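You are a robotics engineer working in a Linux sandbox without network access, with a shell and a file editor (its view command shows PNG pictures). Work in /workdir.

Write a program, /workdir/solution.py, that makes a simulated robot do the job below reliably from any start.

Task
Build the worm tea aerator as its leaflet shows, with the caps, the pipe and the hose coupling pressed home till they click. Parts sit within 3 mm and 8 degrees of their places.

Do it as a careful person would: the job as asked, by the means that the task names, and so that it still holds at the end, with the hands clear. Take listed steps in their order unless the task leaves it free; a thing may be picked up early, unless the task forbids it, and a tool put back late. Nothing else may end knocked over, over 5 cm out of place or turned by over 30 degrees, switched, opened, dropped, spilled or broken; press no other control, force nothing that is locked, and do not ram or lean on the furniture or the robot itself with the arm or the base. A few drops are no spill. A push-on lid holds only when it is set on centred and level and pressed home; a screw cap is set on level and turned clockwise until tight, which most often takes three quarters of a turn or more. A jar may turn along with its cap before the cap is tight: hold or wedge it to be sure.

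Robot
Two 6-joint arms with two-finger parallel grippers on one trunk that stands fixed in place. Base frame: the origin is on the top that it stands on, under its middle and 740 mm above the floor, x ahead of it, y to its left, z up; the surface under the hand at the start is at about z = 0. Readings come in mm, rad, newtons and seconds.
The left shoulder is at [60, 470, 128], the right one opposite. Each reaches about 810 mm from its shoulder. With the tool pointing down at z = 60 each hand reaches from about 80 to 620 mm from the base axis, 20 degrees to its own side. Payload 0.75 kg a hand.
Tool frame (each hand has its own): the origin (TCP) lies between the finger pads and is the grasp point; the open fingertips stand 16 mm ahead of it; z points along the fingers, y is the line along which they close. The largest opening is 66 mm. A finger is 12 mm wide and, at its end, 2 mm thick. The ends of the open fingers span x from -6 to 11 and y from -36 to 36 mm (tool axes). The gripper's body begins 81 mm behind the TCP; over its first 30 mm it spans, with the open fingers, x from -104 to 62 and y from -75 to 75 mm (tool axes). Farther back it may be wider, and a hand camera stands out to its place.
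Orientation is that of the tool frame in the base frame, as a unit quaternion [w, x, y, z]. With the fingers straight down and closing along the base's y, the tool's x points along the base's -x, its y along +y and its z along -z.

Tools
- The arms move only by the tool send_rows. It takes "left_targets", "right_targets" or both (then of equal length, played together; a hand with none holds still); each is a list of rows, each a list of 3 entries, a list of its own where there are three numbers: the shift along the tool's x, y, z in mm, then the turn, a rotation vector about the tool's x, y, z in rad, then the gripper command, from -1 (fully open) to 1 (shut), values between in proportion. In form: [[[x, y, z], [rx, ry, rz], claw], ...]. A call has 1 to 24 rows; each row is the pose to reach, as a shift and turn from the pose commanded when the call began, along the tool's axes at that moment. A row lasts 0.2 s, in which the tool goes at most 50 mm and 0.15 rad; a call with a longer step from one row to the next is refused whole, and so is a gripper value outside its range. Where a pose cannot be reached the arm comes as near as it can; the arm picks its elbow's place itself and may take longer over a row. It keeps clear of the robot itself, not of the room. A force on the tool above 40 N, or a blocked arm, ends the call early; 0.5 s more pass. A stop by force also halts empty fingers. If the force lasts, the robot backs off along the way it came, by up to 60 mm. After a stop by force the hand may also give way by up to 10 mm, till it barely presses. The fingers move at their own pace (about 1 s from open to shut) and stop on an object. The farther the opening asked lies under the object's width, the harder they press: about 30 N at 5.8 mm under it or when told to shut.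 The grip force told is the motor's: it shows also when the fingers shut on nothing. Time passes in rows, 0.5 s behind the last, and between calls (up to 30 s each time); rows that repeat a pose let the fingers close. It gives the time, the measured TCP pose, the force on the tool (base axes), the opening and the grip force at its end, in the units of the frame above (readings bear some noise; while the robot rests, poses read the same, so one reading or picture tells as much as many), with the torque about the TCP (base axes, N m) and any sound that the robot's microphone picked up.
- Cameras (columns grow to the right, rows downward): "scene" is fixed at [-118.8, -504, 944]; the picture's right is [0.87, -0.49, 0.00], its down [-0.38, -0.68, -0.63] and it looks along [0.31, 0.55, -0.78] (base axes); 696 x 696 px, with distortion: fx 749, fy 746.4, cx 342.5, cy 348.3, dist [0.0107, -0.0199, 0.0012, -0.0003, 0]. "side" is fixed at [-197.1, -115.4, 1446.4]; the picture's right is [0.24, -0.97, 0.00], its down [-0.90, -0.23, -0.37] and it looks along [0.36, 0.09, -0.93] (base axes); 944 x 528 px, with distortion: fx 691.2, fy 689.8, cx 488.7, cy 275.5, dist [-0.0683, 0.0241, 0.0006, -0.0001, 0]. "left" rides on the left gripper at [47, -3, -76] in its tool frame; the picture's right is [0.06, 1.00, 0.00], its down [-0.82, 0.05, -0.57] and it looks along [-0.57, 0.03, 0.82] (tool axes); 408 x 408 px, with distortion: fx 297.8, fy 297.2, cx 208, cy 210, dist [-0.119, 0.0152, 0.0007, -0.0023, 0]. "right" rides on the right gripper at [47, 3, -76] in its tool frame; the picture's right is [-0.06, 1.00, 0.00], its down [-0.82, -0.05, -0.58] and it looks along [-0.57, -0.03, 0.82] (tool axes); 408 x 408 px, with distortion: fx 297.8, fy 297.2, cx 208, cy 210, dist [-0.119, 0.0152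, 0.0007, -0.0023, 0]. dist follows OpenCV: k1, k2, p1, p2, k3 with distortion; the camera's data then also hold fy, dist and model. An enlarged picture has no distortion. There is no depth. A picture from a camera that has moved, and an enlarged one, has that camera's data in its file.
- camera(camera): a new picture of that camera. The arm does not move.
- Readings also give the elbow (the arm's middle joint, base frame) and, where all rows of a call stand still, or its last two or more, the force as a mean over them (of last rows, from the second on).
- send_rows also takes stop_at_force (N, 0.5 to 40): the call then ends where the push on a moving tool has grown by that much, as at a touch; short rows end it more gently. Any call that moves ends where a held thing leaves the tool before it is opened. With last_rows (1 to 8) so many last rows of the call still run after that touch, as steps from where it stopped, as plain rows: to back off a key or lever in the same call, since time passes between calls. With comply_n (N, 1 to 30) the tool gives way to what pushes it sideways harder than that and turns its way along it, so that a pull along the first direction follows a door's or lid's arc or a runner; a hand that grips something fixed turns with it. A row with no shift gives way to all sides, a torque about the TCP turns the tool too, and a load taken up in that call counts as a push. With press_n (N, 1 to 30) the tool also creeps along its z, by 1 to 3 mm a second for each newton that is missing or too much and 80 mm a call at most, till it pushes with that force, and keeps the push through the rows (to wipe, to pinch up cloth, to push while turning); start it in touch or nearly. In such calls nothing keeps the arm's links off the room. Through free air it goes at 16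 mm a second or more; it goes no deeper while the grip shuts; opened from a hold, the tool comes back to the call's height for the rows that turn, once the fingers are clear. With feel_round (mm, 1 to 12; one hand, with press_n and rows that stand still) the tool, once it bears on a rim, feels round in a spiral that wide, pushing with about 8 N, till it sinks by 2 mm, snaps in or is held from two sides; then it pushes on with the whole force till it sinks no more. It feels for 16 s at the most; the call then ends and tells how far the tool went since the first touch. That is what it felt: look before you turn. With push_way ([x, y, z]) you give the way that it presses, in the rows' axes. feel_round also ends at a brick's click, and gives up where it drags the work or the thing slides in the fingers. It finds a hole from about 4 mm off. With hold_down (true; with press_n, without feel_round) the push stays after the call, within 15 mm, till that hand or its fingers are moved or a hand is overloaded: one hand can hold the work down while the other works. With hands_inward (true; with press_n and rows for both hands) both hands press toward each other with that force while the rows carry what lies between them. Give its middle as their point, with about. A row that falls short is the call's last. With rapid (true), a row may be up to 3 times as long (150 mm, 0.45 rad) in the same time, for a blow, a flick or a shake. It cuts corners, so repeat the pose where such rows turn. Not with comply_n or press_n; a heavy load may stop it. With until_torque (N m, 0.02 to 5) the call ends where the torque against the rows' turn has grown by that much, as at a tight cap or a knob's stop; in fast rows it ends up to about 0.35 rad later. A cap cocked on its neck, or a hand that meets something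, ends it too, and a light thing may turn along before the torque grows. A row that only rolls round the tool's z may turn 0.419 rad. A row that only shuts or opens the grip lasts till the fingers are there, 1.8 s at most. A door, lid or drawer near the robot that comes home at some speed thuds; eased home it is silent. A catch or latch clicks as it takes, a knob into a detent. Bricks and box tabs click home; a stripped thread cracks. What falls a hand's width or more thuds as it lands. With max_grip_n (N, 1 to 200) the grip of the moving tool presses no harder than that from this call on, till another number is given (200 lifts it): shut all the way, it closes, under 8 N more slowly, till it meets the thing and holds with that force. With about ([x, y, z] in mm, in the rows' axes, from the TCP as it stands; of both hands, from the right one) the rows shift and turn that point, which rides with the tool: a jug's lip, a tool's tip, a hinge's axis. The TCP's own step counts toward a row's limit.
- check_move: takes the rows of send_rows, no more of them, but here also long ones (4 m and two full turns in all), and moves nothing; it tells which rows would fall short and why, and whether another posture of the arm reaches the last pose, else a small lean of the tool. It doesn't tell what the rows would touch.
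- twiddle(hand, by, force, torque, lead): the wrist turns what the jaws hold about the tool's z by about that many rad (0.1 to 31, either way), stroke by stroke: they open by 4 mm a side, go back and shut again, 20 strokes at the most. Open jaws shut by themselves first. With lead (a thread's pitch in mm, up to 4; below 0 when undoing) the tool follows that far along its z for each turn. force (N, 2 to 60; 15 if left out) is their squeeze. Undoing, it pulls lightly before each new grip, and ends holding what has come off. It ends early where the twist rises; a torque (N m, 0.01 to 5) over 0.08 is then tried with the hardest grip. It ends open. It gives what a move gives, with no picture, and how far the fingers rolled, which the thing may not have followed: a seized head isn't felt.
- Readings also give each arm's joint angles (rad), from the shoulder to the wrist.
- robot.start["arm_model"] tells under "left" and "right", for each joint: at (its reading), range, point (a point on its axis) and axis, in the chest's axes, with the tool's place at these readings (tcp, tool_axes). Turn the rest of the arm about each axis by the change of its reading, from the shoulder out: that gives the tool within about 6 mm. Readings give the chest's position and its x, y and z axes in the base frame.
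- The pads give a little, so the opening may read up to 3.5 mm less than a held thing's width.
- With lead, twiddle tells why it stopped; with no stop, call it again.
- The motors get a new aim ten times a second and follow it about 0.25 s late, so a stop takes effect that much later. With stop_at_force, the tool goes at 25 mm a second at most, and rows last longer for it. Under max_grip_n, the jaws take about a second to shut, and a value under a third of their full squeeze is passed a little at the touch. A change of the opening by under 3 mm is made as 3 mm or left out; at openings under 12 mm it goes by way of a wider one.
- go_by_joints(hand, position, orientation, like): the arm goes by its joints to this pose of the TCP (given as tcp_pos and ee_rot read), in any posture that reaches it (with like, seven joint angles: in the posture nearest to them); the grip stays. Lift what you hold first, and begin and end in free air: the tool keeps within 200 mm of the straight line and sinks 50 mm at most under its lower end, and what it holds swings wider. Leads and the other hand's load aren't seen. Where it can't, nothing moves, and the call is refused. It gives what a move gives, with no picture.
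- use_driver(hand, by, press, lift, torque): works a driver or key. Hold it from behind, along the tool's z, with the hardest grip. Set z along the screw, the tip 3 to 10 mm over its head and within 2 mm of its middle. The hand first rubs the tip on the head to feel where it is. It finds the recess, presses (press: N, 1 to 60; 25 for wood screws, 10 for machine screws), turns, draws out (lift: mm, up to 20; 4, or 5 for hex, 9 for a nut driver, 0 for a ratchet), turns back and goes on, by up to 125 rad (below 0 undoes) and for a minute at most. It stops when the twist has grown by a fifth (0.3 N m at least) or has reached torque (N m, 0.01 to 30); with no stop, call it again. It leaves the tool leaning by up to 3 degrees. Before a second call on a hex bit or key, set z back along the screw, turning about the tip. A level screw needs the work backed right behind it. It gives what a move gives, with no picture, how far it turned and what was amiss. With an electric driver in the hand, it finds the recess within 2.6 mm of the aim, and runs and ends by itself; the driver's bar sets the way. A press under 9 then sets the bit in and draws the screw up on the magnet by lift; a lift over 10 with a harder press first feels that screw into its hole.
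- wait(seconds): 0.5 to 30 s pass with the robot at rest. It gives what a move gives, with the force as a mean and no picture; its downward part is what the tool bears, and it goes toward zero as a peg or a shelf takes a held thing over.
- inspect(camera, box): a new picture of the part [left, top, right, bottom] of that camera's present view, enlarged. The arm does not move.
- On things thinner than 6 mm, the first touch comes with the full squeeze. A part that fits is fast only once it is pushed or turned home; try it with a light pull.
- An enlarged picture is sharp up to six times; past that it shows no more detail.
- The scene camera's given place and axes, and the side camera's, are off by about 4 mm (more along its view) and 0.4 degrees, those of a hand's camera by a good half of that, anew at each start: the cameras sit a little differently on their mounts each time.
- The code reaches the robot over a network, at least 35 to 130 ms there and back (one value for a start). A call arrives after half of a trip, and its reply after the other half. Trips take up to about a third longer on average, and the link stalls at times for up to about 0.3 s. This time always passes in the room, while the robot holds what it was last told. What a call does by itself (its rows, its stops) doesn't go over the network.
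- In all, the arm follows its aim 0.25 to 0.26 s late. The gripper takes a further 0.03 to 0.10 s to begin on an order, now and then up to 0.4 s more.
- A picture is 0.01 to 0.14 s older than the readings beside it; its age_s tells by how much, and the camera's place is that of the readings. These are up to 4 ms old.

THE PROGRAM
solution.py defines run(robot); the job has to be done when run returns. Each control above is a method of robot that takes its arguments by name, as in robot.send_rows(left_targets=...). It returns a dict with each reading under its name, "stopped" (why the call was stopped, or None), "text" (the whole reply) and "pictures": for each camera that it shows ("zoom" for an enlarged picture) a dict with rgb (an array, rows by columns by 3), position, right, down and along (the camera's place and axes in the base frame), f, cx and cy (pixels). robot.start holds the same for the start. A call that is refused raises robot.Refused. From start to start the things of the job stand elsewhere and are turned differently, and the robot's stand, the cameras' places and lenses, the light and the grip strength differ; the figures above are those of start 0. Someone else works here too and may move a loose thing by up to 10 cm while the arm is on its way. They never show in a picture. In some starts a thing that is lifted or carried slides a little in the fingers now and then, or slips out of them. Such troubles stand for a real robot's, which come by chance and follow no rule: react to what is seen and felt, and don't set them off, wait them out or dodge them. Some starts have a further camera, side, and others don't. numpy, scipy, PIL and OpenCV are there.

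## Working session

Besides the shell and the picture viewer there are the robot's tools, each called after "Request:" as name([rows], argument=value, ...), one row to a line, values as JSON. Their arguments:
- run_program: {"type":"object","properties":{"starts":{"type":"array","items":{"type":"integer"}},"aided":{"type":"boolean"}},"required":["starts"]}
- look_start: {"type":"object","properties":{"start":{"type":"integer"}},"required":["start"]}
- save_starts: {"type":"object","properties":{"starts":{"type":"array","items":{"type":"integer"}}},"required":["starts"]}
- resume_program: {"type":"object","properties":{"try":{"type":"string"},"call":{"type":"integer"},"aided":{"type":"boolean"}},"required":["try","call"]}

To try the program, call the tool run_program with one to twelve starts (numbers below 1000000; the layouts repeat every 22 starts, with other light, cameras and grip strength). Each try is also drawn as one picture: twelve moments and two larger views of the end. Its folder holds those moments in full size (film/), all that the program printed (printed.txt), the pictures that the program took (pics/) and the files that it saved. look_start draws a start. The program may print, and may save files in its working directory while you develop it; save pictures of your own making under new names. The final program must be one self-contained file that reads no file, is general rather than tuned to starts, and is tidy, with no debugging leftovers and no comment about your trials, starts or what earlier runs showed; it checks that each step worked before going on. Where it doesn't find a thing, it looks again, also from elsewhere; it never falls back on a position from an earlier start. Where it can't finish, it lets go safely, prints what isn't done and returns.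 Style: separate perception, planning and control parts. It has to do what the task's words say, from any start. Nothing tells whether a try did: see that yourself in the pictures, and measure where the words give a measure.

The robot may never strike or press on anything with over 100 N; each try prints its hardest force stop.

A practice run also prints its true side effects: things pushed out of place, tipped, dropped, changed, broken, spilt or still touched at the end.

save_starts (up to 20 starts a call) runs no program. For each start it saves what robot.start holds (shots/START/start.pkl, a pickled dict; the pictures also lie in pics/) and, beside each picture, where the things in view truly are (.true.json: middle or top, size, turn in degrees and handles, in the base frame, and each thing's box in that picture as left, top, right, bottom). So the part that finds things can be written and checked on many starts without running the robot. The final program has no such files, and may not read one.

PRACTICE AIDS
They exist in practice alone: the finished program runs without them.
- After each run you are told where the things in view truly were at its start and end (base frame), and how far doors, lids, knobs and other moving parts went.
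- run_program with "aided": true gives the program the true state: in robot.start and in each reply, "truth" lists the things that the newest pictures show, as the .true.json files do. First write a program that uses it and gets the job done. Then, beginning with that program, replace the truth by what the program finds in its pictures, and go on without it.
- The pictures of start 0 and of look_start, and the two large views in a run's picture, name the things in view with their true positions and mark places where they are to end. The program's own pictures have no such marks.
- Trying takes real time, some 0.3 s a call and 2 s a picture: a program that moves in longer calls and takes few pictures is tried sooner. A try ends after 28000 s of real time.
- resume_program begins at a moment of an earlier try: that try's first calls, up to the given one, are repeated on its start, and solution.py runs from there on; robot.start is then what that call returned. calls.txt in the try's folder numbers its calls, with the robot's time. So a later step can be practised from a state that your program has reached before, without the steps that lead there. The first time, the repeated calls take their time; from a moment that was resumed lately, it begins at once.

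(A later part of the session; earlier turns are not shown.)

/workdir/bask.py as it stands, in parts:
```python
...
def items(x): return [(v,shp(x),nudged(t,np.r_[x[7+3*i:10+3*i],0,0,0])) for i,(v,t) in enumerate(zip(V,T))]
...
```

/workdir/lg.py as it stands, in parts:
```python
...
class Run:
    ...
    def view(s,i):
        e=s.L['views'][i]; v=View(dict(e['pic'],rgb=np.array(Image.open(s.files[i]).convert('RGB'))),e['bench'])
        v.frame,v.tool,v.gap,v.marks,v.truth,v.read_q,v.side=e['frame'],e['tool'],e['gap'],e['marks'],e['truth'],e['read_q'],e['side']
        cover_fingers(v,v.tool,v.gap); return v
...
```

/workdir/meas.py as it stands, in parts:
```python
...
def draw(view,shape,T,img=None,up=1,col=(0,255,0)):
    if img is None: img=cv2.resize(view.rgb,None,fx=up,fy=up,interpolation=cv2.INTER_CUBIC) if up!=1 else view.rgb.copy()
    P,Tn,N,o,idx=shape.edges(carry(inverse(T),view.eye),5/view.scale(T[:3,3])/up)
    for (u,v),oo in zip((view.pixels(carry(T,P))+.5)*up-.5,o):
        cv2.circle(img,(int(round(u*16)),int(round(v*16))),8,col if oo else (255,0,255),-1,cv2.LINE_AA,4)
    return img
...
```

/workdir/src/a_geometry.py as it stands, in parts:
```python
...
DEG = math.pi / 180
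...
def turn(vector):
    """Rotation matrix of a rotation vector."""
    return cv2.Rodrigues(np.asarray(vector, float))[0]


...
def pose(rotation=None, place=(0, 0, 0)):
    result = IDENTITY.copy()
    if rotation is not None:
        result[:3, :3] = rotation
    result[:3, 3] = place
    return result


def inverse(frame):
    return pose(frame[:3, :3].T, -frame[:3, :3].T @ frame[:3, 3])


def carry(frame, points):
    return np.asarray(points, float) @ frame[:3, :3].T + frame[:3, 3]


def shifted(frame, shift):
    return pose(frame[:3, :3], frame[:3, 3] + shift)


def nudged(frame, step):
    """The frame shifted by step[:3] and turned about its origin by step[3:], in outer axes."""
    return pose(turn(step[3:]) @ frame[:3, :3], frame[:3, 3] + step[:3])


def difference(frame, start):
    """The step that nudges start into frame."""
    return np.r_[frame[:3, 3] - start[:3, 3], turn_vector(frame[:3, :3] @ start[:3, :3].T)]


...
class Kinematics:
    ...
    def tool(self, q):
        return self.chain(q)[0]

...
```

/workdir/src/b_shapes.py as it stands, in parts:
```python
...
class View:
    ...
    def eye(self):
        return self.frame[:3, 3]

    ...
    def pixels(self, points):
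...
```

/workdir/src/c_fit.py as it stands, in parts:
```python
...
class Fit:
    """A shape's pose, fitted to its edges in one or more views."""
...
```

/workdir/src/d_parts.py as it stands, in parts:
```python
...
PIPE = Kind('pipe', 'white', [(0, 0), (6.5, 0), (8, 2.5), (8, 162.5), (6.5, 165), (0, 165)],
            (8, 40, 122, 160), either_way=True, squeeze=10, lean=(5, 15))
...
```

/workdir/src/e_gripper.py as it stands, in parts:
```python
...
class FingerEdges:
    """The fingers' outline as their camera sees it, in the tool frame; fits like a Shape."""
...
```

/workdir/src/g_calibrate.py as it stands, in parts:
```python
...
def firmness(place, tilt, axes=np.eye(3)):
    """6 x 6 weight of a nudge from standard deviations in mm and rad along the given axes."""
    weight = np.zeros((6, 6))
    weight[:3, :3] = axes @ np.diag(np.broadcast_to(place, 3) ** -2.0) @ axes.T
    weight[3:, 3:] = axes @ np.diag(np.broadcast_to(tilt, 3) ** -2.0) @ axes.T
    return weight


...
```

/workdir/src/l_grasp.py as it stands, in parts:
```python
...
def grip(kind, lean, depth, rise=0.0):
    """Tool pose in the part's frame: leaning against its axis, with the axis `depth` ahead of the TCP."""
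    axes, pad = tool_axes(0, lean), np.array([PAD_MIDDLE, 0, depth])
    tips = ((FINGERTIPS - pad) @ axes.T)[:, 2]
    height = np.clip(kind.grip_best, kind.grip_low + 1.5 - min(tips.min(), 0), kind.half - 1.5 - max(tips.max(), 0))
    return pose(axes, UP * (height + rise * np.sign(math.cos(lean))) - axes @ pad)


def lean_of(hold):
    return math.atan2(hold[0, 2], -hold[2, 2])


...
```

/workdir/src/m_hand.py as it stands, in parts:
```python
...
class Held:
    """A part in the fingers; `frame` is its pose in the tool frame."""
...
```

View /workdir/tmp/m.png

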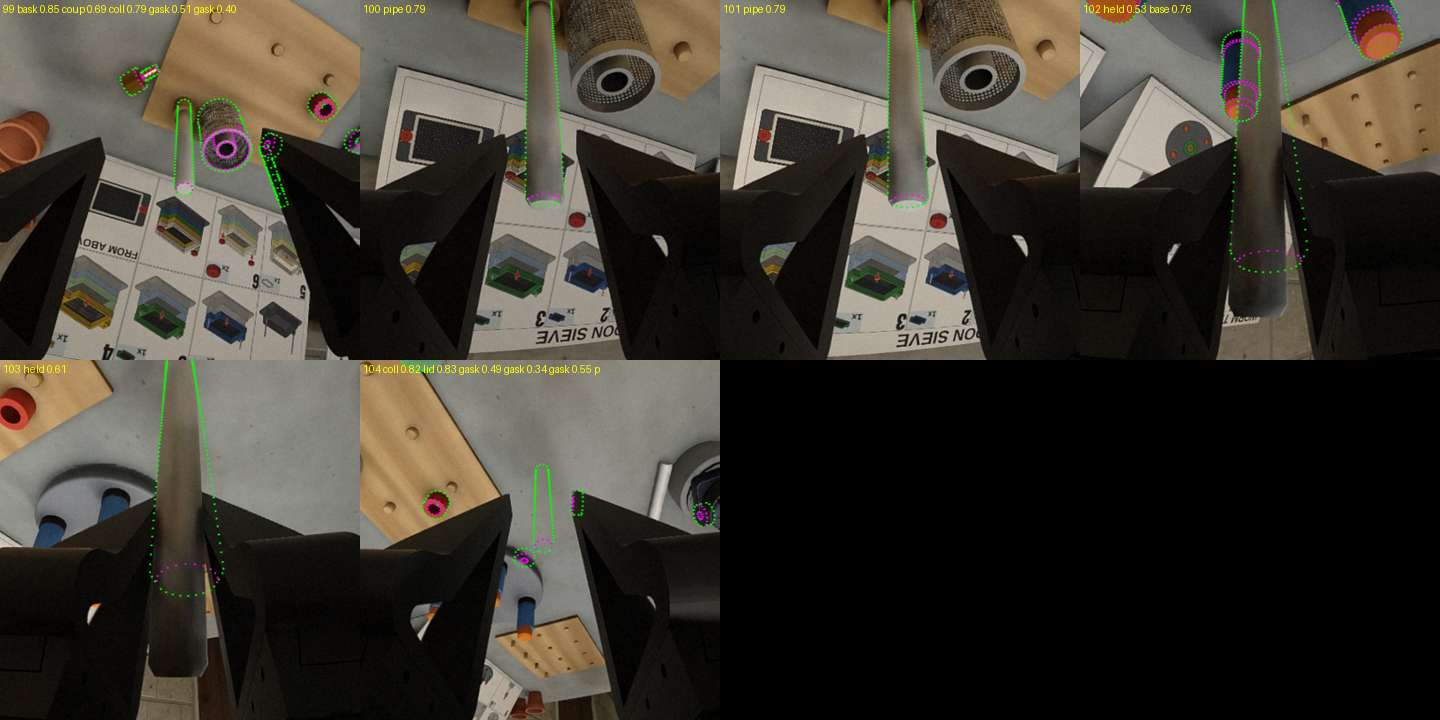

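```bash
cd /workdir && cat src/c_fit.py | sed -n 1,168p; cat tmp/p3.py
```

```text
from b_shapes import *  # DEV

NEUTRAL = {'grey', 'white', 'steel'}
MESH_PITCH = 3.6
OUTLINE_BLUR = 0.15                 # pixels by which the lighter background eats into an outline


def without_mesh(view, shape, frame):
    """The view as it suits a fit: the holes of a wire mesh are filled in."""
    return view.smoothed(MESH_PITCH * view.scale(frame[:3, 3])) if shape.paints == ['steel'] else view


class Edges:
    """A shape's edges in a view, each matched to the best colour step across it within `span` pixels."""

    def __init__(self, view, shape, frame, span, others=(), spacing=4.0):
        eye = carry(inverse(frame), view.eye)
        points, tangents, normals, outline, solid = shape.edges(eye, spacing / view.scale(frame[:3, 3]))
        world = carry(frame, points)
        px = view.pixels(world)
        keep = view.shows(world, 3)
        if len(shape.paints) > 1:
            keep &= np.array(shape.paints)[solid] != 'steel'
        if keep.any():
            keep &= sample(view.covered, px[None])[0] < 0.5
        for other, place in others:
            back = inverse(place)
            keep &= ~other.blocks(carry(back, world), carry(back, view.eye), slack=-0.6)
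        self.view, self.count = view, int(keep.sum())
        self.points, self.outline, self.solid, px = points[keep], outline[keep], solid[keep], px[keep]
        if not self.count:
            return
        world = world[keep]
        along = unit(view.pixels(world + 0.1 * tangents[keep] @ frame[:3, :3].T) - px)
        across = np.c_[along[:, 1], -along[:, 0]]
        outward = view.pixels(world + 0.1 * normals[keep] @ frame[:3, :3].T) - px
        self.across = across * np.where((across * outward).sum(1) < 0, -1, 1)[:, None]
        step = max(0.5, span / 12)
        gap = math.ceil(2.5 / step)
        offsets = np.arange(-math.ceil(span / step) - gap, math.ceil(span / step) + gap + 1) * step
        line = px[:, None] + self.across[:, None] * offsets[:, None]
        tone = sum(sample(view.tone, line + along[:, None] * k) for k in (-1.5, 0, 1.5)) / 3
        half = math.ceil(1 / step)
        change = norm(np.roll(tone, -half, 1) - np.roll(tone, half, 1), axis=2)[:, gap:-gap]
        contrast = change / (tone.mean(2)[:, gap:-gap] + 40)
        merit = contrast / (contrast + 0.08)
        self.bare = np.zeros(self.count, bool)
        for name in set(shape.paints):
            rows = np.array([paint == name for paint in shape.paints])[self.solid]
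            if rows.any():
                paint = sample(view.paint(name), line[rows])
                inside, outside = paint[:, :-2 * gap], paint[:, 2 * gap:]
                if name == 'black':
                    light = tone[rows].max(2) + 5
                    outside = outside * ramp(light[:, 2 * gap:] / light[:, :-2 * gap], 1.45, 1.1)
                fits = np.where(self.outline[rows, None], (0.1 + 0.9 * inside) * (1 - 0.85 * outside),
                                0.1 + 0.5 * np.maximum(inside, outside))
                merit[rows] *= 0.15 + 0.6 * inside if name in NEUTRAL else fits
        merit *= sample(view.covered, line)[:, gap:-gap] < 0.5
        offsets = offsets[gap:-gap]
        peak = (change[:, 1:-1] >= change[:, :-2]) & (change[:, 1:-1] > change[:, 2:])
        best = np.argmax(peak * merit[:, 1:-1] * np.exp(-(offsets[1:-1] / span) ** 2), 1) + 1
        row = np.arange(self.count)
        a, b, c = change[row, best - 1], change[row, best], change[row, best + 1]
        self.offset = offsets[best] + step * np.clip(0.5 * (a - c) / np.minimum(a - 2 * b + c, -1e-6), -1, 1)
        self.offset += OUTLINE_BLUR * self.outline
        self.merit = merit[row, best] * peak[row, best - 1]
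        self.found = px + self.across * self.offset[:, None]

    def equations(self, frame, tolerance):
        """Weighted normal equations for a nudge of the frame."""
        view = self.view
        world = carry(frame, self.points)
        miss = ((self.found - view.pixels(world)) * self.across).sum(1)
        local = view.local(world)
        pull = self.across * view.focal / local[:, 2:]
        pull = np.c_[pull, -(pull * local[:, :2]).sum(1) / local[:, 2]] @ view.frame[:3, :3].T
        slopes = np.c_[pull, np.cross(world - frame[:3, 3], pull)]
        weight = self.merit ** 2 / (1 + (miss / tolerance) ** 2) ** 2
        return slopes.T @ (slopes * weight[:, None]), slopes.T @ (miss * weight)

    def support(self, tolerance=1.2):
        return np.minimum(self.merit / 0.35, 1) * np.exp(-(self.offset / tolerance) ** 2)


class Fit:
    """A shape's pose, fitted to its edges in one or more views."""

    def __init__(self, views, shape, frame, spans=(10, 6, 4, 2.5, 2), belief=None, others=()):
        """`belief` is what is known beforehand: a pose and the 6 x 6 weight of a nudge from it."""
        centre, firmness = belief or (frame, np.diag([1 / 30 ** 2] * 3 + [1 / 0.5 ** 2] * 3))
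        views = [without_mesh(view, shape, frame) for view in views]
        self.weight = np.zeros((6, 6))
        for span in spans:
            matches = [Edges(view, shape, frame, span, others) for view in views]
            for tolerance in (span, span / 1.6, span / 2.5):
                parts = [m.equations(frame, tolerance) for m in matches if m.count]
                trust = 4 / span ** 2
                self.weight = trust * sum((p[0] for p in parts), np.zeros((6, 6)))
                pull = trust * sum((p[1] for p in parts), np.zeros(6)) + firmness @ difference(centre, frame)
                frame = nudged(frame, np.linalg.solve(self.weight + firmness, pull))
        self.frame, self.seen_from = frame, views[0].frame
        self.matches = [m for m in (Edges(view, shape, frame, 2.5, others) for view in views) if m.count]
        self.count = sum(m.count for m in self.matches)
        self.support = sum(m.support().sum() for m in self.matches)
        self.score = self.support / (self.count + 3)
        outline = np.concatenate([m.support()[m.outline] for m in self.matches] + [np.zeros(3)])
        self.outline_score = outline.mean()
        ways = sum((np.c_[m.support(), np.ones(m.count)].T @ m.across ** 2 for m in self.matches), np.zeros((2, 2)))
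        self.even_score = np.mean(ways[0] / (ways[1] + 1.5))           # upright and level edges count alike


def alignments(view, shape, frame, reach, others=(), count=4):
    """Shifts of the frame by up to `reach` mm that lay the shape's edges best on those of the picture."""
    place = frame[:3, 3]
    view = without_mesh(view, shape, frame).reduced(2.0 / view.scale(place))
    slopes = [cv2.Sobel(view.tone, cv2.CV_32F, *order, scale=0.25) / (view.tone.mean(2, keepdims=True) + 40)
              for order in ((1, 0), (0, 1))]
    steps = np.arange(-int(reach * view.scale(place)) - 1, int(reach * view.scale(place)) + 2)
    shifts, found = np.stack(np.meshgrid(steps, steps), -1).reshape(-1, 1, 2), []
    for depth in np.linspace(-reach, reach, 5):
        moved = shifted(frame, unit(place - view.eye) * depth)
        edges = Edges(view, shape, moved, 2, others, spacing=3.0)
        if edges.count < 10:
            continue
        px = view.pixels(carry(moved, edges.points)) + shifts
        contrast = norm(sum(sample(slope, px) * edges.across[:, k, None] for k, slope in enumerate(slopes)), axis=-1)
        total = (contrast / (contrast + 0.1)).mean(1).reshape(len(steps), -1).astype(np.float32)
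        for index in np.flatnonzero(total == cv2.dilate(total, np.ones((3, 3), np.uint8))):
            found.append((total.flat[index], shifted(moved, view.frame[:3, :2] @ shifts[index, 0] / view.scale(place))))
    return [moved for _, moved in sorted(found, key=lambda item: -item[0])[:count]]


def silhouette(view, shape, frame, solids=None):
    """Mask of the pixels that the shape's solids cover, holes included."""
    mask = np.zeros((view.height, view.width), np.uint8)
    angle = np.linspace(0, 2 * math.pi, 24, endpoint=False)
    circle = np.c_[np.cos(angle), np.sin(angle), np.zeros(24)]
    for index, (x, y, profile) in enumerate(shape.solids):
        if solids is None or index in solids:
            rings = carry(frame, np.array([x, y, 0]) + circle * profile[:, None, :1] + UP * profile[:, None, 1:])
            if view.local(rings)[..., 2].min() > 5:
                px = (view.pixels(rings) * 8).round().astype(np.int32)
                for i in range(len(px)):
                    cv2.fillConvexPoly(mask, cv2.convexHull(np.r_[px[i - 1], px[i]]), 1, cv2.LINE_8, 3)
    return mask


def slide(view, shape, frame, reach):
    """Shift the shape across the picture, by up to `reach` pixels, to where its colours match best."""
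    total = np.zeros((2 * reach + 1, 2 * reach + 1), np.float32)
    whole = silhouette(view, shape, frame, [i for i, paint in enumerate(shape.paints) if paint not in NEUTRAL])
    for name in set(shape.paints) - NEUTRAL:
        mask = silhouette(view, shape, frame, [i for i, paint in enumerate(shape.paints) if paint == name])
        rim = cv2.dilate(mask, np.ones((9, 9), np.uint8)) > whole
        if mask.any():
            template = (mask - 0.6 * rim * mask.sum() / max(rim.sum(), 1)).astype(np.float32)
            paint = view.paint(name) * (1 - view.covered)
            total += cv2.matchTemplate(np.pad(paint, reach), template, cv2.TM_CCORR)
    offsets = np.arange(-reach, reach + 1) / reach
    total *= np.exp(-0.3 * (offsets[:, None] ** 2 + offsets ** 2))
    if total.max() <= 0:
        return frame
    row, column = np.unravel_index(np.argmax(total), total.shape)
    middle = view.pixels(frame[:3, 3]) if view.shows(frame[:3, 3]) else np.array([view.width, view.height]) / 2
    before, after = view.rays([middle, middle + [column - reach, row - reach]])
    rotation = swing(before, after)
    return pose(rotation, view.eye - rotation @ view.eye) @ frame
import sys; sys.path.insert(0,'/workdir')
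from lg import *
out=[]
for run,i,first in (('012_start0',28,28),('013_start10',101,101),('012_start3',30,30),('012_start1',28,28),('013_start2',105,105),('013_start2',106,105),('013_start2',110,105)):
    R=Run(run); v0=R.view(first); m=[m for m in v0.marks if m[0].startswith('held')][0]; v=R.view(i)
    h=Held(PIPE,inverse(v0.tool)@m[1]); f0=h.frame; cov=v.covered.copy()
    for k in range(2): h.refit(v); v.covered=cov
    fr=v.tool@h.frame; f=Fit([v],PIPE.shape,fr,(2,),(fr,firmness(.3,.003)))
    print(run,i,'%.2f %.2f'%(f.score,f.even_score),difference(h.frame,f0)*[1,1,1,57,57,57],'mouth',h.mouth-carry(f0,PIPE.mouth),'axis at z=3', (h.frame[:3,3]+h.frame[:3,2]*(3-h.frame[2,3])/h.frame[2,2])[:2])
    im=cv2.resize(np.clip((v.rgb/255.)**.6*300,0,255).astype(np.uint8),None,fx=1.5,fy=1.5,interpolation=cv2.INTER_CUBIC)
    E=Edges(v,PIPE.shape,fr,2.5)
    for p,s in zip(v.pixels(carry(fr,E.points)),E.support()): cv2.circle(im,tuple(((p+.5)*1.5).astype(int).tolist()),2,(int(255*(1-s)),int(255*s),0),-1)
    out.append(im[:,210:410])
cv2.imwrite('tmp/m.png',np.concatenate(out,1)[...,::-1])
```

```bash
cd /workdir && cat src/b_shapes.py; sed -n 1,185p src/a_geometry.py | grep -n "def \|^class " 
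```

```text
from a_geometry import *  # DEV


def ramp(value, zero, one):
    return np.minimum(np.maximum((value - zero) / (one - zero), 0), 1)


# Materials by log(red / green), log(blue / green) and brightness.
PAINTS = {
    'blue': lambda a, b, v: ramp(b - a, 0.2, 0.42) * ramp(a, 0, -0.15),
    'green': lambda a, b, v: ramp(a, -0.1, -0.25) * ramp(b, -0.05, -0.17),
    'orange': lambda a, b, v: ramp(a + 0.08 * b, 0.27, 0.37) * ramp(b + 0.55 * a, 0.05, -0.05),
    'red': lambda a, b, v: ramp(a, 0.3, 0.5) * ramp(b + 0.6 * a, -0.08, 0.08),
    'brass': lambda a, b, v: ramp(b + 1.2 * a, -0.15, -0.35) * ramp(a, 0.02, 0.1) * ramp(a + 0.1 * b, 0.6, 0.45),
    'black': lambda a, b, v: ramp(v, 105, 75) * ramp(np.hypot(a - 0.08, b + 0.05), 0.45, 0.25),
    'grey': lambda a, b, v: ramp(np.hypot(a, b), 0.3, 0.15) * ramp(v, 30, 50),
    'white': lambda a, b, v: ramp(np.hypot(a, b), 0.6, 0.4),
    'steel': lambda a, b, v: ramp(np.hypot(a - 0.12, (b + 0.2) * 0.6), 0.42, 0.3),
    'wood': lambda a, b, v: ramp(np.hypot(a - 0.23, (b + 0.38) * 0.6), 0.2, 0.12) * ramp(v, 45, 70),
}


def usual_grey(rgb):
    """The colour that most greyish pixels have: the bench top's, as this camera renders it."""
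    pixels = rgb[::4, ::4].reshape(-1, 3).astype(float)
    grey = pixels[(np.ptp(np.log(pixels + 4), axis=1) < 0.3) & (pixels.max(1) > 70)]
    return np.median(grey, axis=0) if len(grey) > 50 else np.array([138.0, 132.0, 121.0])


class View:
    """One picture, balanced on the bench's grey, with its lens; `frame` is the camera's pose (right, down, along)."""

    def __init__(self, picture, bench_colour=None):
        self.rgb = np.asarray(picture['rgb'])
        self.height, self.width = self.rgb.shape[:2]
        self.focal = np.array([picture['f'], picture.get('fy') or picture['f']], float)
        self.centre = np.array([picture['cx'], picture['cy']], float)
        dist = picture.get('dist')
        self.dist = np.zeros(5) if dist is None else np.array(dist, float)
        u, _, vt = np.linalg.svd(np.c_[picture['right'], picture['down'], picture['along']])
        self.told = pose(u @ vt, picture['position'])
        self.frame = self.told
        self.bench_colour = usual_grey(self.rgb) if bench_colour is None else bench_colour
        self.covered = np.zeros((self.height, self.width), np.float32)
        self.develop()

    def develop(self):
        self.tone = cv2.GaussianBlur((self.rgb * (135 / self.bench_colour)).astype(np.float32), (0, 0), 0.8)
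        self.paints, self.smoothings = {}, {}

    @property
    def eye(self):
        return self.frame[:3, 3]

    def reduced(self, factor):
        """The same view with fewer pixels."""
        if factor > 0.8:
            return self
        small = copy.copy(self)
        small.width, small.height = int(self.width * factor), int(self.height * factor)
        small.rgb, small.covered = (cv2.resize(image, (small.width, small.height), interpolation=cv2.INTER_AREA)
                                    for image in (self.rgb, self.covered))
        factor = np.array([small.width / self.width, small.height / self.height])
        small.focal, small.centre = self.focal * factor, (self.centre + 0.5) * factor - 0.5
        small.develop()
        return small

    def smoothed(self, grain):
        """The same view without patterns finer than `grain` pixels."""
        size = int(grain / 2) * 2 + 1
        if size not in self.smoothings:
            smooth = self.smoothings[size] = copy.copy(self)
            smooth.rgb = cv2.medianBlur(np.ascontiguousarray(self.rgb), size) if size > 1 else self.rgb
            smooth.develop()
        self.smoothings[size].frame, self.smoothings[size].covered = self.frame, self.covered
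        return self.smoothings[size]

    def local(self, points):
        return (np.asarray(points, float) - self.eye) @ self.frame[:3, :3]

    def pixels(self, points):
        local = self.local(points)
        flat = np.clip(local[..., :2] / np.maximum(local[..., 2:], 1.0), -1.2, 1.2)
        x, y = flat[..., 0], flat[..., 1]
        k1, k2, p1, p2, k3 = self.dist
        r2 = x * x + y * y
        gain = 1 + r2 * (k1 + r2 * (k2 + r2 * k3))
        bent = np.stack([x * gain + 2 * p1 * x * y + p2 * (r2 + 2 * x * x),
                         y * gain + p1 * (r2 + 2 * y * y) + 2 * p2 * x * y], -1)
        return bent * self.focal + self.centre

    def rays(self, pixels):
        flat = (np.asarray(pixels, float).reshape(-1, 1, 2) - self.centre) / self.focal
        flat = cv2.undistortPoints(flat, np.eye(3), self.dist).reshape(-1, 2)
        return unit(np.c_[flat, np.ones(len(flat))]) @ self.frame[:3, :3].T

    def at_height(self, pixels, z):
        rays = self.rays(pixels)
        return self.eye + rays * ((z - self.eye[2]) / np.minimum(rays[:, 2:], -1e-3))

    def shows(self, points, border=2.0):
        px = self.pixels(points)
        return ((self.local(points)[..., 2] > 10) & (px[..., 0] > border) & (px[..., 1] > border)
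                & (px[..., 0] < self.width - 1 - border) & (px[..., 1] < self.height - 1 - border))

    def paint(self, name):
        """How much each pixel looks like a material, from 0 to 1."""
        if name in ('mesh', 'rubber') and name not in self.paints:
            self.paints[name] = getattr(self, name)()
        if name not in self.paints:
            logs = np.log(self.tone + 4)
            warm, cool = logs[..., 0] - logs[..., 1], logs[..., 2] - logs[..., 1]
            self.paints[name] = PAINTS[name](warm, cool, self.tone.max(2)).astype(np.float32)
        return self.paints[name]

    def rubber(self):
        """How much each pixel looks like a small black thing, and not like a shadow."""
        light = self.tone.max(2)
        size = int(45 * self.focal[0] / max(self.eye[2], 60.0)) | 1
        around = np.where(self.covered > 0.3, np.float32(100), light)
        around = cv2.morphologyEx(around, cv2.MORPH_CLOSE, np.ones((size, size), np.uint8))
        return self.paint('black') * ramp(light / (around + 1), 0.85, 0.68).astype(np.float32)

    def mesh(self):
        """How much each pixel looks like fine, colourless wire mesh."""
        grey = np.log(self.rgb.astype(np.float32).mean(2) + 15)
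        detail = np.abs(cv2.GaussianBlur(grey, (0, 0), 0.6) - cv2.GaussianBlur(grey, (0, 0), 1.6))
        detail = cv2.medianBlur(np.clip(detail * 4000, 0, 255).astype(np.uint8), 11)
        usual = np.percentile(detail[::4, ::4], 20)
        return ramp(detail - usual, 20, 50).astype(np.float32) * ramp(cv2.blur(self.paint('steel'), (9, 9)), 0.4, 0.8)

    def scale(self, point):
        """Pixels to the millimetre at a point."""
        return self.focal[0] / max(self.local(point)[2], 10.0)


def sample(image, pixels):
    pixels = np.asarray(pixels, np.float32)
    return cv2.remap(image, pixels[..., 0], pixels[..., 1], cv2.INTER_LINEAR, borderMode=cv2.BORDER_REPLICATE)


class Shape:
    """Turned solids with parallel axes: (x, y, paint, profile), the (radius, z) profile going out, up and in."""

    def __init__(self, *solids):
        self.solids = [(x, y, np.array(profile, float)) for x, y, _, profile in solids]
        self.paints = [solid[2] for solid in solids]
        rings, walls, tubes = [], [], []
        for index, (x, y, profile) in enumerate(self.solids):
            ahead = np.roll(profile, -1, 0) - profile
            normals = unit(np.c_[ahead[:, 1], -ahead[:, 0]])
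            for i, (r, z) in enumerate(profile):
                before, after = normals[i - 1], normals[i]
                if r > 0:
                    rings.append([x, y, r, z, *before, *after, before[0] * after[1] - before[1] * after[0], index])
                if after[0] > 0.3 and ahead[i, 1] > 1.2:
                    walls.append([x, y, r, z, *(profile[i] + ahead[i]), *after, index])
            heights = np.unique(profile[:, 1])
            for low, high in zip(heights, heights[1:]):
                spans = [(a, b) for a, b in zip(profile, np.roll(profile, -1, 0))
                         if min(a[1], b[1]) <= low and max(a[1], b[1]) >= high]
                radii = sorted(sorted(np.interp([low, high], *np.array(sorted([a, b], key=lambda p: p[1])).T[::-1]))
                               for a, b in spans)
                tubes += [[x, y, inner[1], outer[0], low, high] for inner, outer in zip(radii[::2], radii[1::2])]
        self.rings, self.walls, self.tubes = np.array(rings), np.array(walls), np.array(tubes)

    def blocks(self, points, eye, slack=0.15):
        """Which points does the shape hide from the eye? Both are given in the shape's frame."""
        x, y, inner, outer, low, high = self.tubes.T
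        way = unit(eye - points)
        length = norm(eye - points, axis=1)[:, None]
        climb = np.where(np.abs(way[:, 2:]) < 1e-9, 1e-9, way[:, 2:])
        t0, t1 = (low - points[:, 2:]) / climb, (high - points[:, 2:]) / climb
        start, end = np.maximum(np.minimum(t0, t1), 0), np.minimum(np.maximum(t0, t1), length)
        dx, dy = points[:, :1] - x, points[:, 1:2] - y
        a = np.maximum(way[:, :1] ** 2 + way[:, 1:2] ** 2, 1e-12)
        middle = -(dx * way[:, :1] + dy * way[:, 1:2]) / a
        miss = dx * dx + dy * dy - middle * middle * a

        def within(radius):
            half = np.sqrt(np.maximum(radius ** 2 - miss, 0) / a)
            return np.maximum(np.minimum(end, middle + half) - np.maximum(start, middle - half), 0)
        return (within(outer - slack) - within(np.where(inner > 0, inner + slack, 0))).sum(1) > 0.4

    def edges(self, eye, spacing):
        """Visible edge points, their tangents and outward normals, whether they border the background, and their solid."""
        counts = np.clip((2 * math.pi * self.rings[:, 2] / spacing).astype(int), 10, 120)
        ring = np.repeat(self.rings, counts, 0)
        angle = np.concatenate([np.arange(n) * 2 * math.pi / n for n in counts])
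        radial = np.c_[np.cos(angle), np.sin(angle), np.zeros(len(angle))]
        points = ring[:, [0, 1, 3]] + radial * ring[:, 2:3]
        first, second = radial * ring[:, 4:5] + UP * ring[:, 5:6], radial * ring[:, 6:7] + UP * ring[:, 7:8]
        sight = unit(eye - points)
        facing = np.c_[(first * sight).sum(1), (second * sight).sum(1)]
        outline = (facing.min(1) < 0) & (ring[:, 8] > 0)
        keep = outline & (facing.max(1) > 0) | (facing.min(1) > 0.05) & (np.abs(ring[:, 8]) > 0.55)
        found = [np.c_[points, np.cross(UP, radial), unit(first + second), outline, ring[:, 9]][keep]]
        for x, y, r0, z0, r1, z1, nr, nz, index in self.walls:
            cosine = (r0 - nz * (eye[2] - z0) / nr) / max(math.hypot(eye[0] - x, eye[1] - y), 1e-6)
            if abs(cosine) < 0.98:
                count = min(max(int((z1 - z0) / spacing), 1), 60)
                share = (np.arange(count)[:, None] + 0.5) / count
                for side in (-1, 1):
                    out = level(math.atan2(eye[1] - y, eye[0] - x) + side * math.acos(cosine))
                    along = out * (r1 - r0) + UP * (z1 - z0)
                    rest = np.r_[unit(along), out * nr + UP * nz, 1, index]
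                    found.append(np.c_[np.array([x, y, z0]) + out * r0 + share * along, np.tile(rest, (count, 1))])
        found = np.concatenate(found)
        found = found[~self.blocks(found[:, :3] + found[:, 6:9] * 0.1, eye)]
        beside = found[:, :3] + found[:, 6:9] * 0.4
        outline = (found[:, 9] > 0) & ~self.blocks(beside, 2 * beside - eye)
        return found[:, :3], found[:, 3:6], found[:, 6:9], outline, found[:, 10].astype(int)
21:def unit(v):
26:def turn(vector):
31:def turn_x(angle):
36:def turn_y(angle):
41:def turn_z(angle):
46:def turn_vector(matrix):
50:def pose(rotation=None, place=(0, 0, 0)):
58:def inverse(frame):
62:def carry(frame, points):
66:def shifted(frame, shift):
70:def nudged(frame, step):
75:def difference(frame, start):
80:def swing(a, b):
88:def angle_between(a, b):
92:def axis_pose(place, axis=UP):
96:def framed(place, axis, toward):
102:def level(heading):
106:def wrap(angle):
110:def tool_axes(heading, lean):
118:class Kinematics:
121:    def __init__(self, model, chest):
136:    def from_readings(self, angles):
139:    def chain(self, q):
151:    def tool(self, q):
154:    def shoulder_and_elbow(self, reach):
161:    def posture(self, tool, margin=0.06, spare=8.0, bent=0.25):
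173:    def spare(self, q):
177:    def raised(self, q, height):
```

```bash
cd /workdir && cat > tmp/p5.py <<'E'
import sys; sys.path.insert(0,'/workdir')
from lg import *
out=[]
R=Run('015_start14')
v1=R.view(101); m=[m for m in v1.marks if m[0]=='pipe'][0]
calls=R.L['calls']
for i in (102,103):
    v=R.view(i)
    hold=grip(PIPE,30*DEG,9); 
    for nm,h in (('exp',inverse(hold)),):
        fr=v.tool@Held(PIPE,h).frame
        im=cv2.resize(np.clip((v.rgb/255.)**.5*320,0,255).astype(np.uint8),None,fx=1.6,fy=1.6,interpolation=cv2.INTER_CUBIC)
        draw(v,PIPE.shape,fr,im,1.6)
        out.append(im[:,150:500])
        # global search
        best=[]
        axes=v.tool[:3,:3]
        for pitch in np.arange(-.4,.41,.1):
          for dx in (-10,-5,0,5,10):
            for dz in (-16,-8,0,8):
                g=nudged(fr,np.r_[fr[:3,0]*dx+fr[:3,2]*dz,axes[:,1]*pitch]) if 0 else None
                pv=carry(v.tool,[2,0,9]); Rr=turn(axes[:,1]*pitch); g=pose(Rr,pv-Rr@pv)@fr; g=shifted(g,g[:3,0]*dx+g[:3,2]*dz)
                f=Fit([v],PIPE.shape,g,(6,4,2.5,2),(g,firmness([3,.7,3],[.02,.05,.02],axes)))
                best.append((f.even_score+f.score,f.score,f.even_score,f))
        best.sort(key=lambda b:-b[0])
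        for b in best[:4]:
            h2=inverse(v.tool)@b[3].frame
            print(i,'%.2f %.2f'%b[1:3],'lean',lean_of(inverse(h2))/DEG,'pad in part',carry(inverse(h2),[2,0,9]),'y',h2[1,3])
        im=cv2.resize(np.clip((v.rgb/255.)**.5*320,0,255).astype(np.uint8),None,fx=1.6,fy=1.6,interpolation=cv2.INTER_CUBIC)
        draw(v,PIPE.shape,best[0][3].frame,im,1.6); out.append(im[:,150:500])
cv2.imwrite('tmp/m.png',np.concatenate(out,1)[...,::-1])
E
python3 tmp/p5.py; grep -h -A12 "take pipe" runs/015_start{0,2,8,16,3}/trace.txt | grep -E "take pipe|near look|gap|held|seating" | cut -c1-150
```

```text
102 0.53 0.47 lean 22.66004792395115 pad in part [13.25  1.27 53.85] y -1.2815564408066962
102 0.51 0.45 lean 22.451897224158866 pad in part [13.46  1.22 37.97] y -1.2717577488896268
102 0.46 0.49 lean 25.980572763390594 pad in part [ 0.02  0.47 32.04] y -0.8148886533179507
102 0.47 0.47 lean 24.261229172170644 pad in part [ 5.71  0.57 39.51] y -0.8120857548970548
103 0.45 0.48 lean 29.224852991943564 pad in part [-0.2   0.19 32.05] y -0.7127153517606075
103 0.46 0.45 lean 25.24364557933769 pad in part [ 4.43  0.59 40.34] y -1.0250625873183026
103 0.42 0.49 lean 29.73804956288142 pad in part [-10.14   0.4   31.66] y -0.6074545401781393
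103 0.45 0.44 lean 25.017705659949193 pad in part [ 5.03  0.38 31.87] y -0.8138895770932777
 646.2 c343 v93 take pipe [ 368.85 -268.99   91.59] [0. 0. 1.] right lean 0.00 cost 0.00 staging
 658.0 c348 v95    near look [0.75 0.13 0.5 ] 0.00 lean 20.00
 663.5 c351 v95    gap 14.60 squeeze 25.80
 667.7 c352 v95    seating lean 19.84 drop 0.00 q [ 1.11  0.63  0.92  0.    1.24 -0.  ] cost 2.02
 673.0 c354 v96    held 0.81 140 [-0.7   0.15  0.19  0.08  0.4  -0.04]
 679.0 c358 v97    held 0.80 139 [-0.02  0.01 -0.04 -0.01 -0.   -0.01]
 675.6 c358 v98 take pipe [ 385.18 -389.49   91.48] [0. 0. 1.] right lean 0.00 cost 0.00 staging
 686.6 c363 v100    near look [ 0.45  0.01 -0.69] 0.00 lean 10.00
 693.4 c367 v100    gap 14.40 squeeze 28.30
 697.6 c368 v100    seating lean 10.09 drop 0.00 q [ 1.02  0.41  1.26 -0.    1.3   0.  ] cost 0.09
 702.7 c370 v101    held 0.64 130 [-0.99 -0.59 -0.35  0.27  0.62 -0.05]
 705.1 c372 v102    held 0.66 129 [-0.18 -0.13  0.22  0.03  0.09 -0.01]
 745.8 c382 v100 take pipe [ 385.54 -363.53   90.61] [0.   0.01 1.  ] right lean -24.00 cost 0.00 staging
 758.8 c387 v102    near look [ 1.2   0.67 -0.63] 0.00 lean 10.00
 765.6 c391 v102    gap 14.60 squeeze 28.90
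 769.8 c392 v102    seating lean 9.87 drop 0.00 q [ 1.03  0.41  1.26  0.    1.3  -0.  ] cost 0.08
 774.7 c394 v103    held 0.83 129 [-1.22  0.14  0.72 -0.15  1.03  0.02]
 777.1 c396 v104    held 0.81 129 [-0.27 -0.04  0.1   0.02  0.07 -0.01]
 628.2 c344 v96 take pipe [ 305.52 -256.58   91.58] [ 0.   -0.01  1.  ] right lean 20.00 cost 0.00 staging
 640.0 c349 v98    near look [ 1.78  1.48 -0.01] 0.00 lean 20.00
 645.2 c352 v98    gap 14.40 squeeze 28.80
 649.4 c353 v98    seating lean 20.26 drop 0.00 q [ 1.2   0.53  1.1  -0.    1.16  0.  ] cost 0.99
 655.6 c356 v99    held 0.81 137 [-0.96 -0.13  0.64  0.27  0.32 -0.12]
 660.9 c360 v100    held 0.80 136 [-0.18 -0.01  0.05  0.02  0.04 -0.02]
 757.6 c394 v104 take pipe [ 402.69 -336.2    91.49] [-0.   -0.01  1.  ] right lean -24.00 cost 0.00 staging
 769.2 c399 v106    near look [ 1.54  0.66 -0.05] 0.00 lean 20.00
 777.6 c404 v106    gap 14.40 squeeze 24.90
 781.7 c405 v106    seating lean 19.99 drop 0.00 q [ 1.07  0.44  1.24 -0.    1.11  0.  ] cost 0.70
 787.3 c407 v107    held 0.81 136 [-1.32  0.19  0.74  0.51  0.72 -0.2 ]
 789.4 c409 v108    held 0.79 137 [-0.09  0.01  0.07 -0.04  0.09 -0.  ]
```

View /workdir/tmp/m.png

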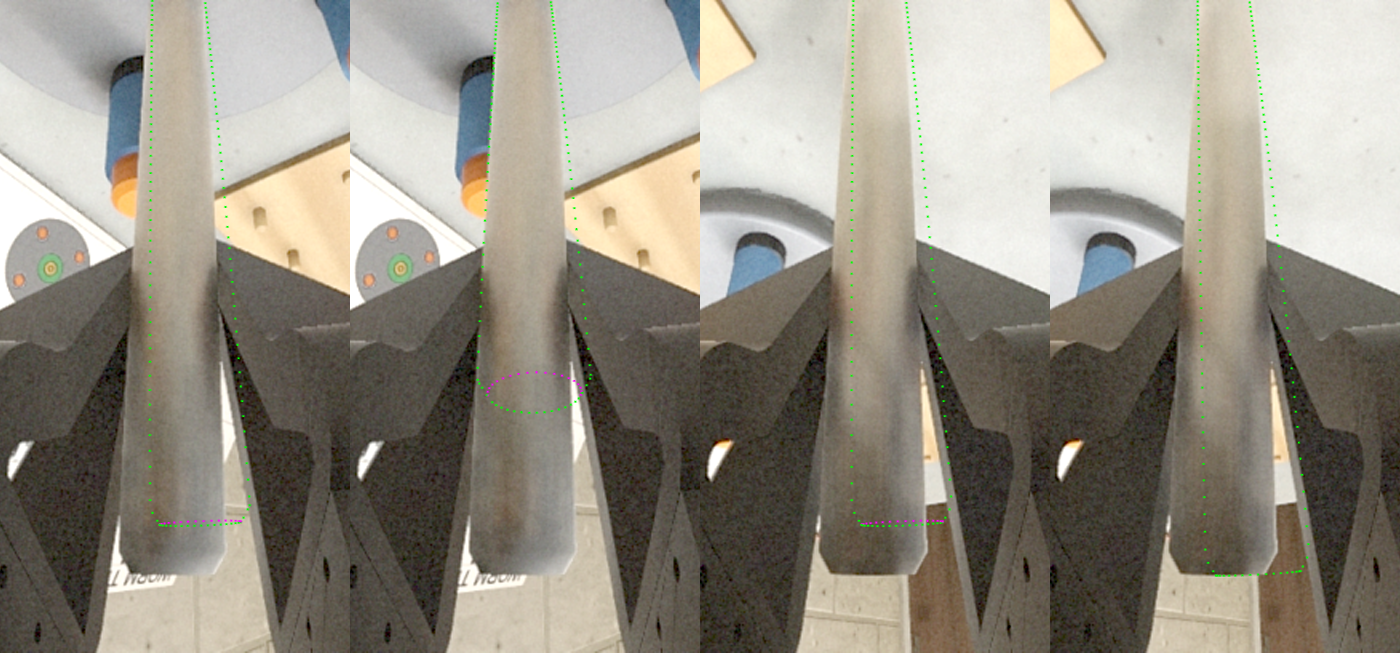

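```bash
cd /workdir && cat src/g_calibrate.py; cat > tmp/p6.py <<'E'
import sys; sys.path.insert(0,'/workdir')
from lg import *
out=[]
for run,i in (('015_start14',102),('015_start14',101),('015_start0',96),('015_start2',101)):
    R=Run(run); v=R.view(i); print(run,{k:difference(a[1],np.eye(4))*[1,1,1,57,57,57] for k,a in R.L['arms'].items()},v.gap)
    im=cv2.resize(np.clip((v.rgb/255.)**.5*320,0,255).astype(np.uint8),None,fx=1.6,fy=1.6,interpolation=cv2.INTER_CUBIC)
    for p in v.pixels(carry(v.tool,FingerEdges(v.gap).found[:,:3])): cv2.circle(im,tuple(((p+.5)*1.6).astype(int).tolist()),1,(255,0,0),-1)
    out.append(im[:,150:500])
cv2.imwrite('tmp/m.png',np.concatenate(out,1)[...,::-1])
E
python3 tmp/p6.py
```

```text
from f_arm import *  # DEV


def firmness(place, tilt, axes=np.eye(3)):
    """6 x 6 weight of a nudge from standard deviations in mm and rad along the given axes."""
    weight = np.zeros((6, 6))
    weight[:3, :3] = axes @ np.diag(np.broadcast_to(place, 3) ** -2.0) @ axes.T
    weight[3:, 3:] = axes @ np.diag(np.broadcast_to(tilt, 3) ** -2.0) @ axes.T
    return weight


def measure_mount(arm, views):
    """Where the camera sits on the hand, from the outline of the open fingers."""
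    for view in views:
        view.frame, view.covered = arm.told_mount, np.zeros_like(view.covered)
    fit = Fit(views, FingerEdges(WIDE_OPEN), np.eye(4), spans=(25, 18, 12, 8, 5, 3, 2, 2),
              belief=(np.eye(4), firmness(2.5, 0.003)))
    if fit.score > 0.6:
        arm.mount_error = inverse(fit.frame)
    for view in views:
        arm.place_view(view)
    return fit.score


def search_base(view, shape):
    """The base's pose anywhere before the robot: four posts on a square, bare or with parts on them."""
    colours = [view.paint(name) for name in set(shape.paints) & {'brass', 'blue', 'orange'}]
    colour = cv2.GaussianBlur(np.max(colours, axis=0) * (1 - view.covered), (0, 0), 1.5)
    step = 2.0
    x, y = np.meshgrid(np.arange(40, 620, step), np.arange(-340, 340, step), indexing='ij')
    evidence = np.zeros(x.shape, np.float32)
    for z in np.linspace(DECK + 16, POST_TOP - 6, 6):
        points = np.stack([x, y, np.full(x.shape, z)], -1)
        evidence += sample(colour, view.pixels(points)) * view.shows(points) / 6
    evidence = np.clip(evidence - cv2.blur(evidence, (13, 13) if len(colours) == 1 else (25, 25)), 0, 0.45)
    evidence = cv2.GaussianBlur(cv2.dilate(evidence, np.ones((5, 5), np.uint8)), (0, 0), 1.5)
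    best = (0, None)
    for heading in np.arange(0, 90, 3) * DEG:
        shifts = np.round(np.array(POSTS) @ turn_z(heading).T / step).astype(int)
        total = sum(np.roll(evidence, (-dx, -dy), (0, 1)) for dx, dy, _ in shifts)
        cell = np.unravel_index(np.argmax(total), total.shape)
        if total[cell] > best[0]:
            best = (total[cell], pose(turn_z(heading), (x[cell], y[cell], 0)))
    if best[1] is None:
        return None
    fits = [fit_base(view, shape, best[1] @ pose(turn_z(k * math.pi / 2)), reach=6) for k in range(4)]
    return max(filter(None, fits), key=lambda fit: fit.score, default=None)


def fit_base(view, shape, guess, reach=40):
    fit = Fit([view], shape, slide(view, shape, guess, reach), spans=(10, 8, 6, 4, 2.5, 2, 2))
    return fit if fit.score > 0.5 and fit.count > 60 else None


class Sighting:
    """A fitted pose, tied to the joint readings at which it was seen; of a round part only the place counts."""

    def __init__(self, view, fit, whole=False):
        self.arm, self.read_q = view.arm, view.read_q
        self.in_camera = inverse(fit.seen_from) @ fit.frame
        doubt = np.linalg.inv(fit.weight / 4 + 1e-4 * np.eye(6)) + np.diag([0.3 ** 2] * 3 + [0.0015 ** 2] * 3)
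        self.weight = np.linalg.inv(doubt)
        if not whole:
            sight = fit.frame[:3, 3] - view.eye
            self.weight = np.zeros((6, 6))
            self.weight[:3, :3] = np.linalg.inv(doubt[:3, :3] + np.outer(sight, sight) * 0.015 ** 2)

    def frame(self, errors=None):
        return self.arm.camera_pose(self.read_q, errors) @ self.in_camera


JOINT_DOUBT = np.array([0.8, 0.5, 0.5, 1.8, 1.8, 1.8, 0.03, 0.03, 0.15]) * DEG


def calibrate(arms, marks):
    """Set the arms' errors to agree with all sightings of the marks: (pose, its doubt, sightings). Returns their poses."""
    spread = np.concatenate([JOINT_DOUBT] * len(arms) + [doubt for _, doubt, _ in marks])
    scaled, first = np.zeros(len(spread)), 9 * len(arms)
    for robust in (False, True, True, True, True):
        values, normal, pull = scaled * spread, np.eye(len(spread)), -scaled
        for index, (frame, _, sightings) in enumerate(marks):
            of_mark = slice(first + 6 * index, first + 6 * index + 6)
            for sighting in sightings:
                of_arm = slice(9 * arms.index(sighting.arm), 9 * arms.index(sighting.arm) + 9)
                seen = sighting.frame(values[of_arm])
                miss = difference(seen, nudged(frame, values[of_mark]))
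                slopes = np.zeros((6, len(spread)))
                slopes[:, of_mark] = np.eye(6)
                slopes[:, of_arm] = np.array([difference(seen, sighting.frame(values[of_arm] + 1e-5 * e))
                                              for e in np.eye(9)]).T / 1e-5
                slopes *= spread
                weight = sighting.weight / (1 + robust * (miss @ sighting.weight @ miss) / 9)
                normal, pull = normal + slopes.T @ weight @ slopes, pull + slopes.T @ weight @ miss
        scaled = scaled + np.linalg.solve(normal, pull)
    values = scaled * spread
    for index, arm in enumerate(arms):
        arm.errors = values[9 * index:9 * index + 9]
    return [nudged(frame, step) for (frame, _, _), step in zip(marks, values[first:].reshape(-1, 6))]
015_start14 {'left': array([-1.39,  0.03,  0.39, -0.01, -0.03, -0.23]), 'right': array([ 2.9 , -1.63,  3.29,  0.13, -0.04, -0.07])} 12.2
015_start14 {'left': array([-1.39,  0.03,  0.39, -0.01, -0.03, -0.23]), 'right': array([ 2.9 , -1.63,  3.29,  0.13, -0.04, -0.07])} 29.0
015_start0 {'left': array([ 2.35,  0.73, -3.29, -0.01, -0.05, -0.16]), 'right': array([-0.09,  0.62,  0.29,  0.09, -0.01,  0.07])} 14.6
015_start2 {'left': array([-3.63,  3.1 ,  3.14, -0.06, -0.06, -0.25]), 'right': array([ 1.76,  0.13,  2.28,  0.01,  0.01, -0.01])} 14.4
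```

View /workdir/tmp/m.png

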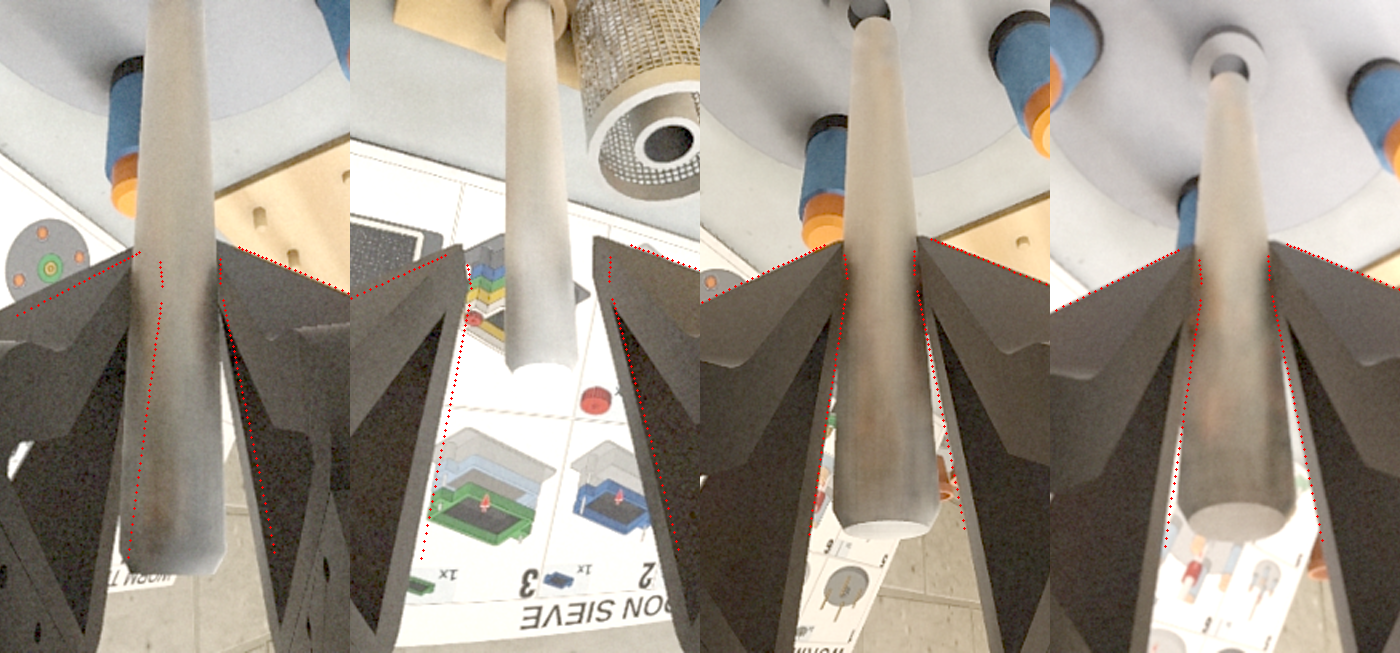

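```bash
cd /workdir && cat > tmp/p6.py <<'E'
import sys; sys.path.insert(0,'/workdir')
from lg import *
out=[]
R=Run('015_start14')
idx=[i for i,e in enumerate(R.L['views']) if e['side']=='right']
print(idx[:30])
for i in (idx[0],idx[10],99,104):
    v=R.view(i); print(i,v.gap,v.rgb.shape)
    im=cv2.resize(np.clip((v.rgb/255.)**.5*320,0,255).astype(np.uint8),None,fx=1.6,fy=1.6,interpolation=cv2.INTER_CUBIC)
    for p in v.pixels(carry(v.tool,FingerEdges(v.gap).found[:,:3])): cv2.circle(im,tuple(((p+.5)*1.6).astype(int).tolist()),1,(255,0,0),-1)
    out.append(im[200:])
cv2.imwrite('tmp/m.png',np.concatenate([np.concatenate(out[:2],1),np.concatenate(out[2:],1)])[...,::-1])
E
python3 tmp/p6.py; grep -E " gap " runs/015_start14/trace.txt | cut -c1-80
```

```text
[14, 15, 16, 17, 18, 19, 20, 21, 22, 23, 24, 99, 100, 101, 102, 103, 104, 105, 106, 107, 108, 109, 110, 111, 115, 116, 117, 121, 123, 124]
14 65.9 (408, 408, 3)
24 65.9 (408, 408, 3)
99 65.9 (408, 408, 3)
104 25.2 (408, 408, 3)
 127.1 c66 v26    gap 30.20 squeeze 9.20
 162.6 c87 v32    gap 30.00 squeeze 10.50
 200.7 c108 v38    gap 29.80 squeeze 11.20
 248.5 c130 v44    gap 27.50 squeeze 16.70
 276.4 c144 v47    gap 29.60 squeeze 9.20
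 312.7 c165 v53    gap 27.70 squeeze 19.00
 351.2 c186 v59    gap 27.50 squeeze 16.00
 389.7 c207 v65    gap 27.50 squeeze 15.60
 428.1 c229 v71    gap 27.50 squeeze 15.70
 467.1 c251 v77    gap 22.90 squeeze 30.80
 507.5 c275 v82    gap 22.50 squeeze 28.10
 552.5 c297 v87    gap 22.70 squeeze 27.60
 589.6 c313 v90    gap 22.90 squeeze 31.20
 628.9 c335 v95    gap 22.70 squeeze 29.10
 685.8 c364 v101    gap 12.40 squeeze 20.60
```

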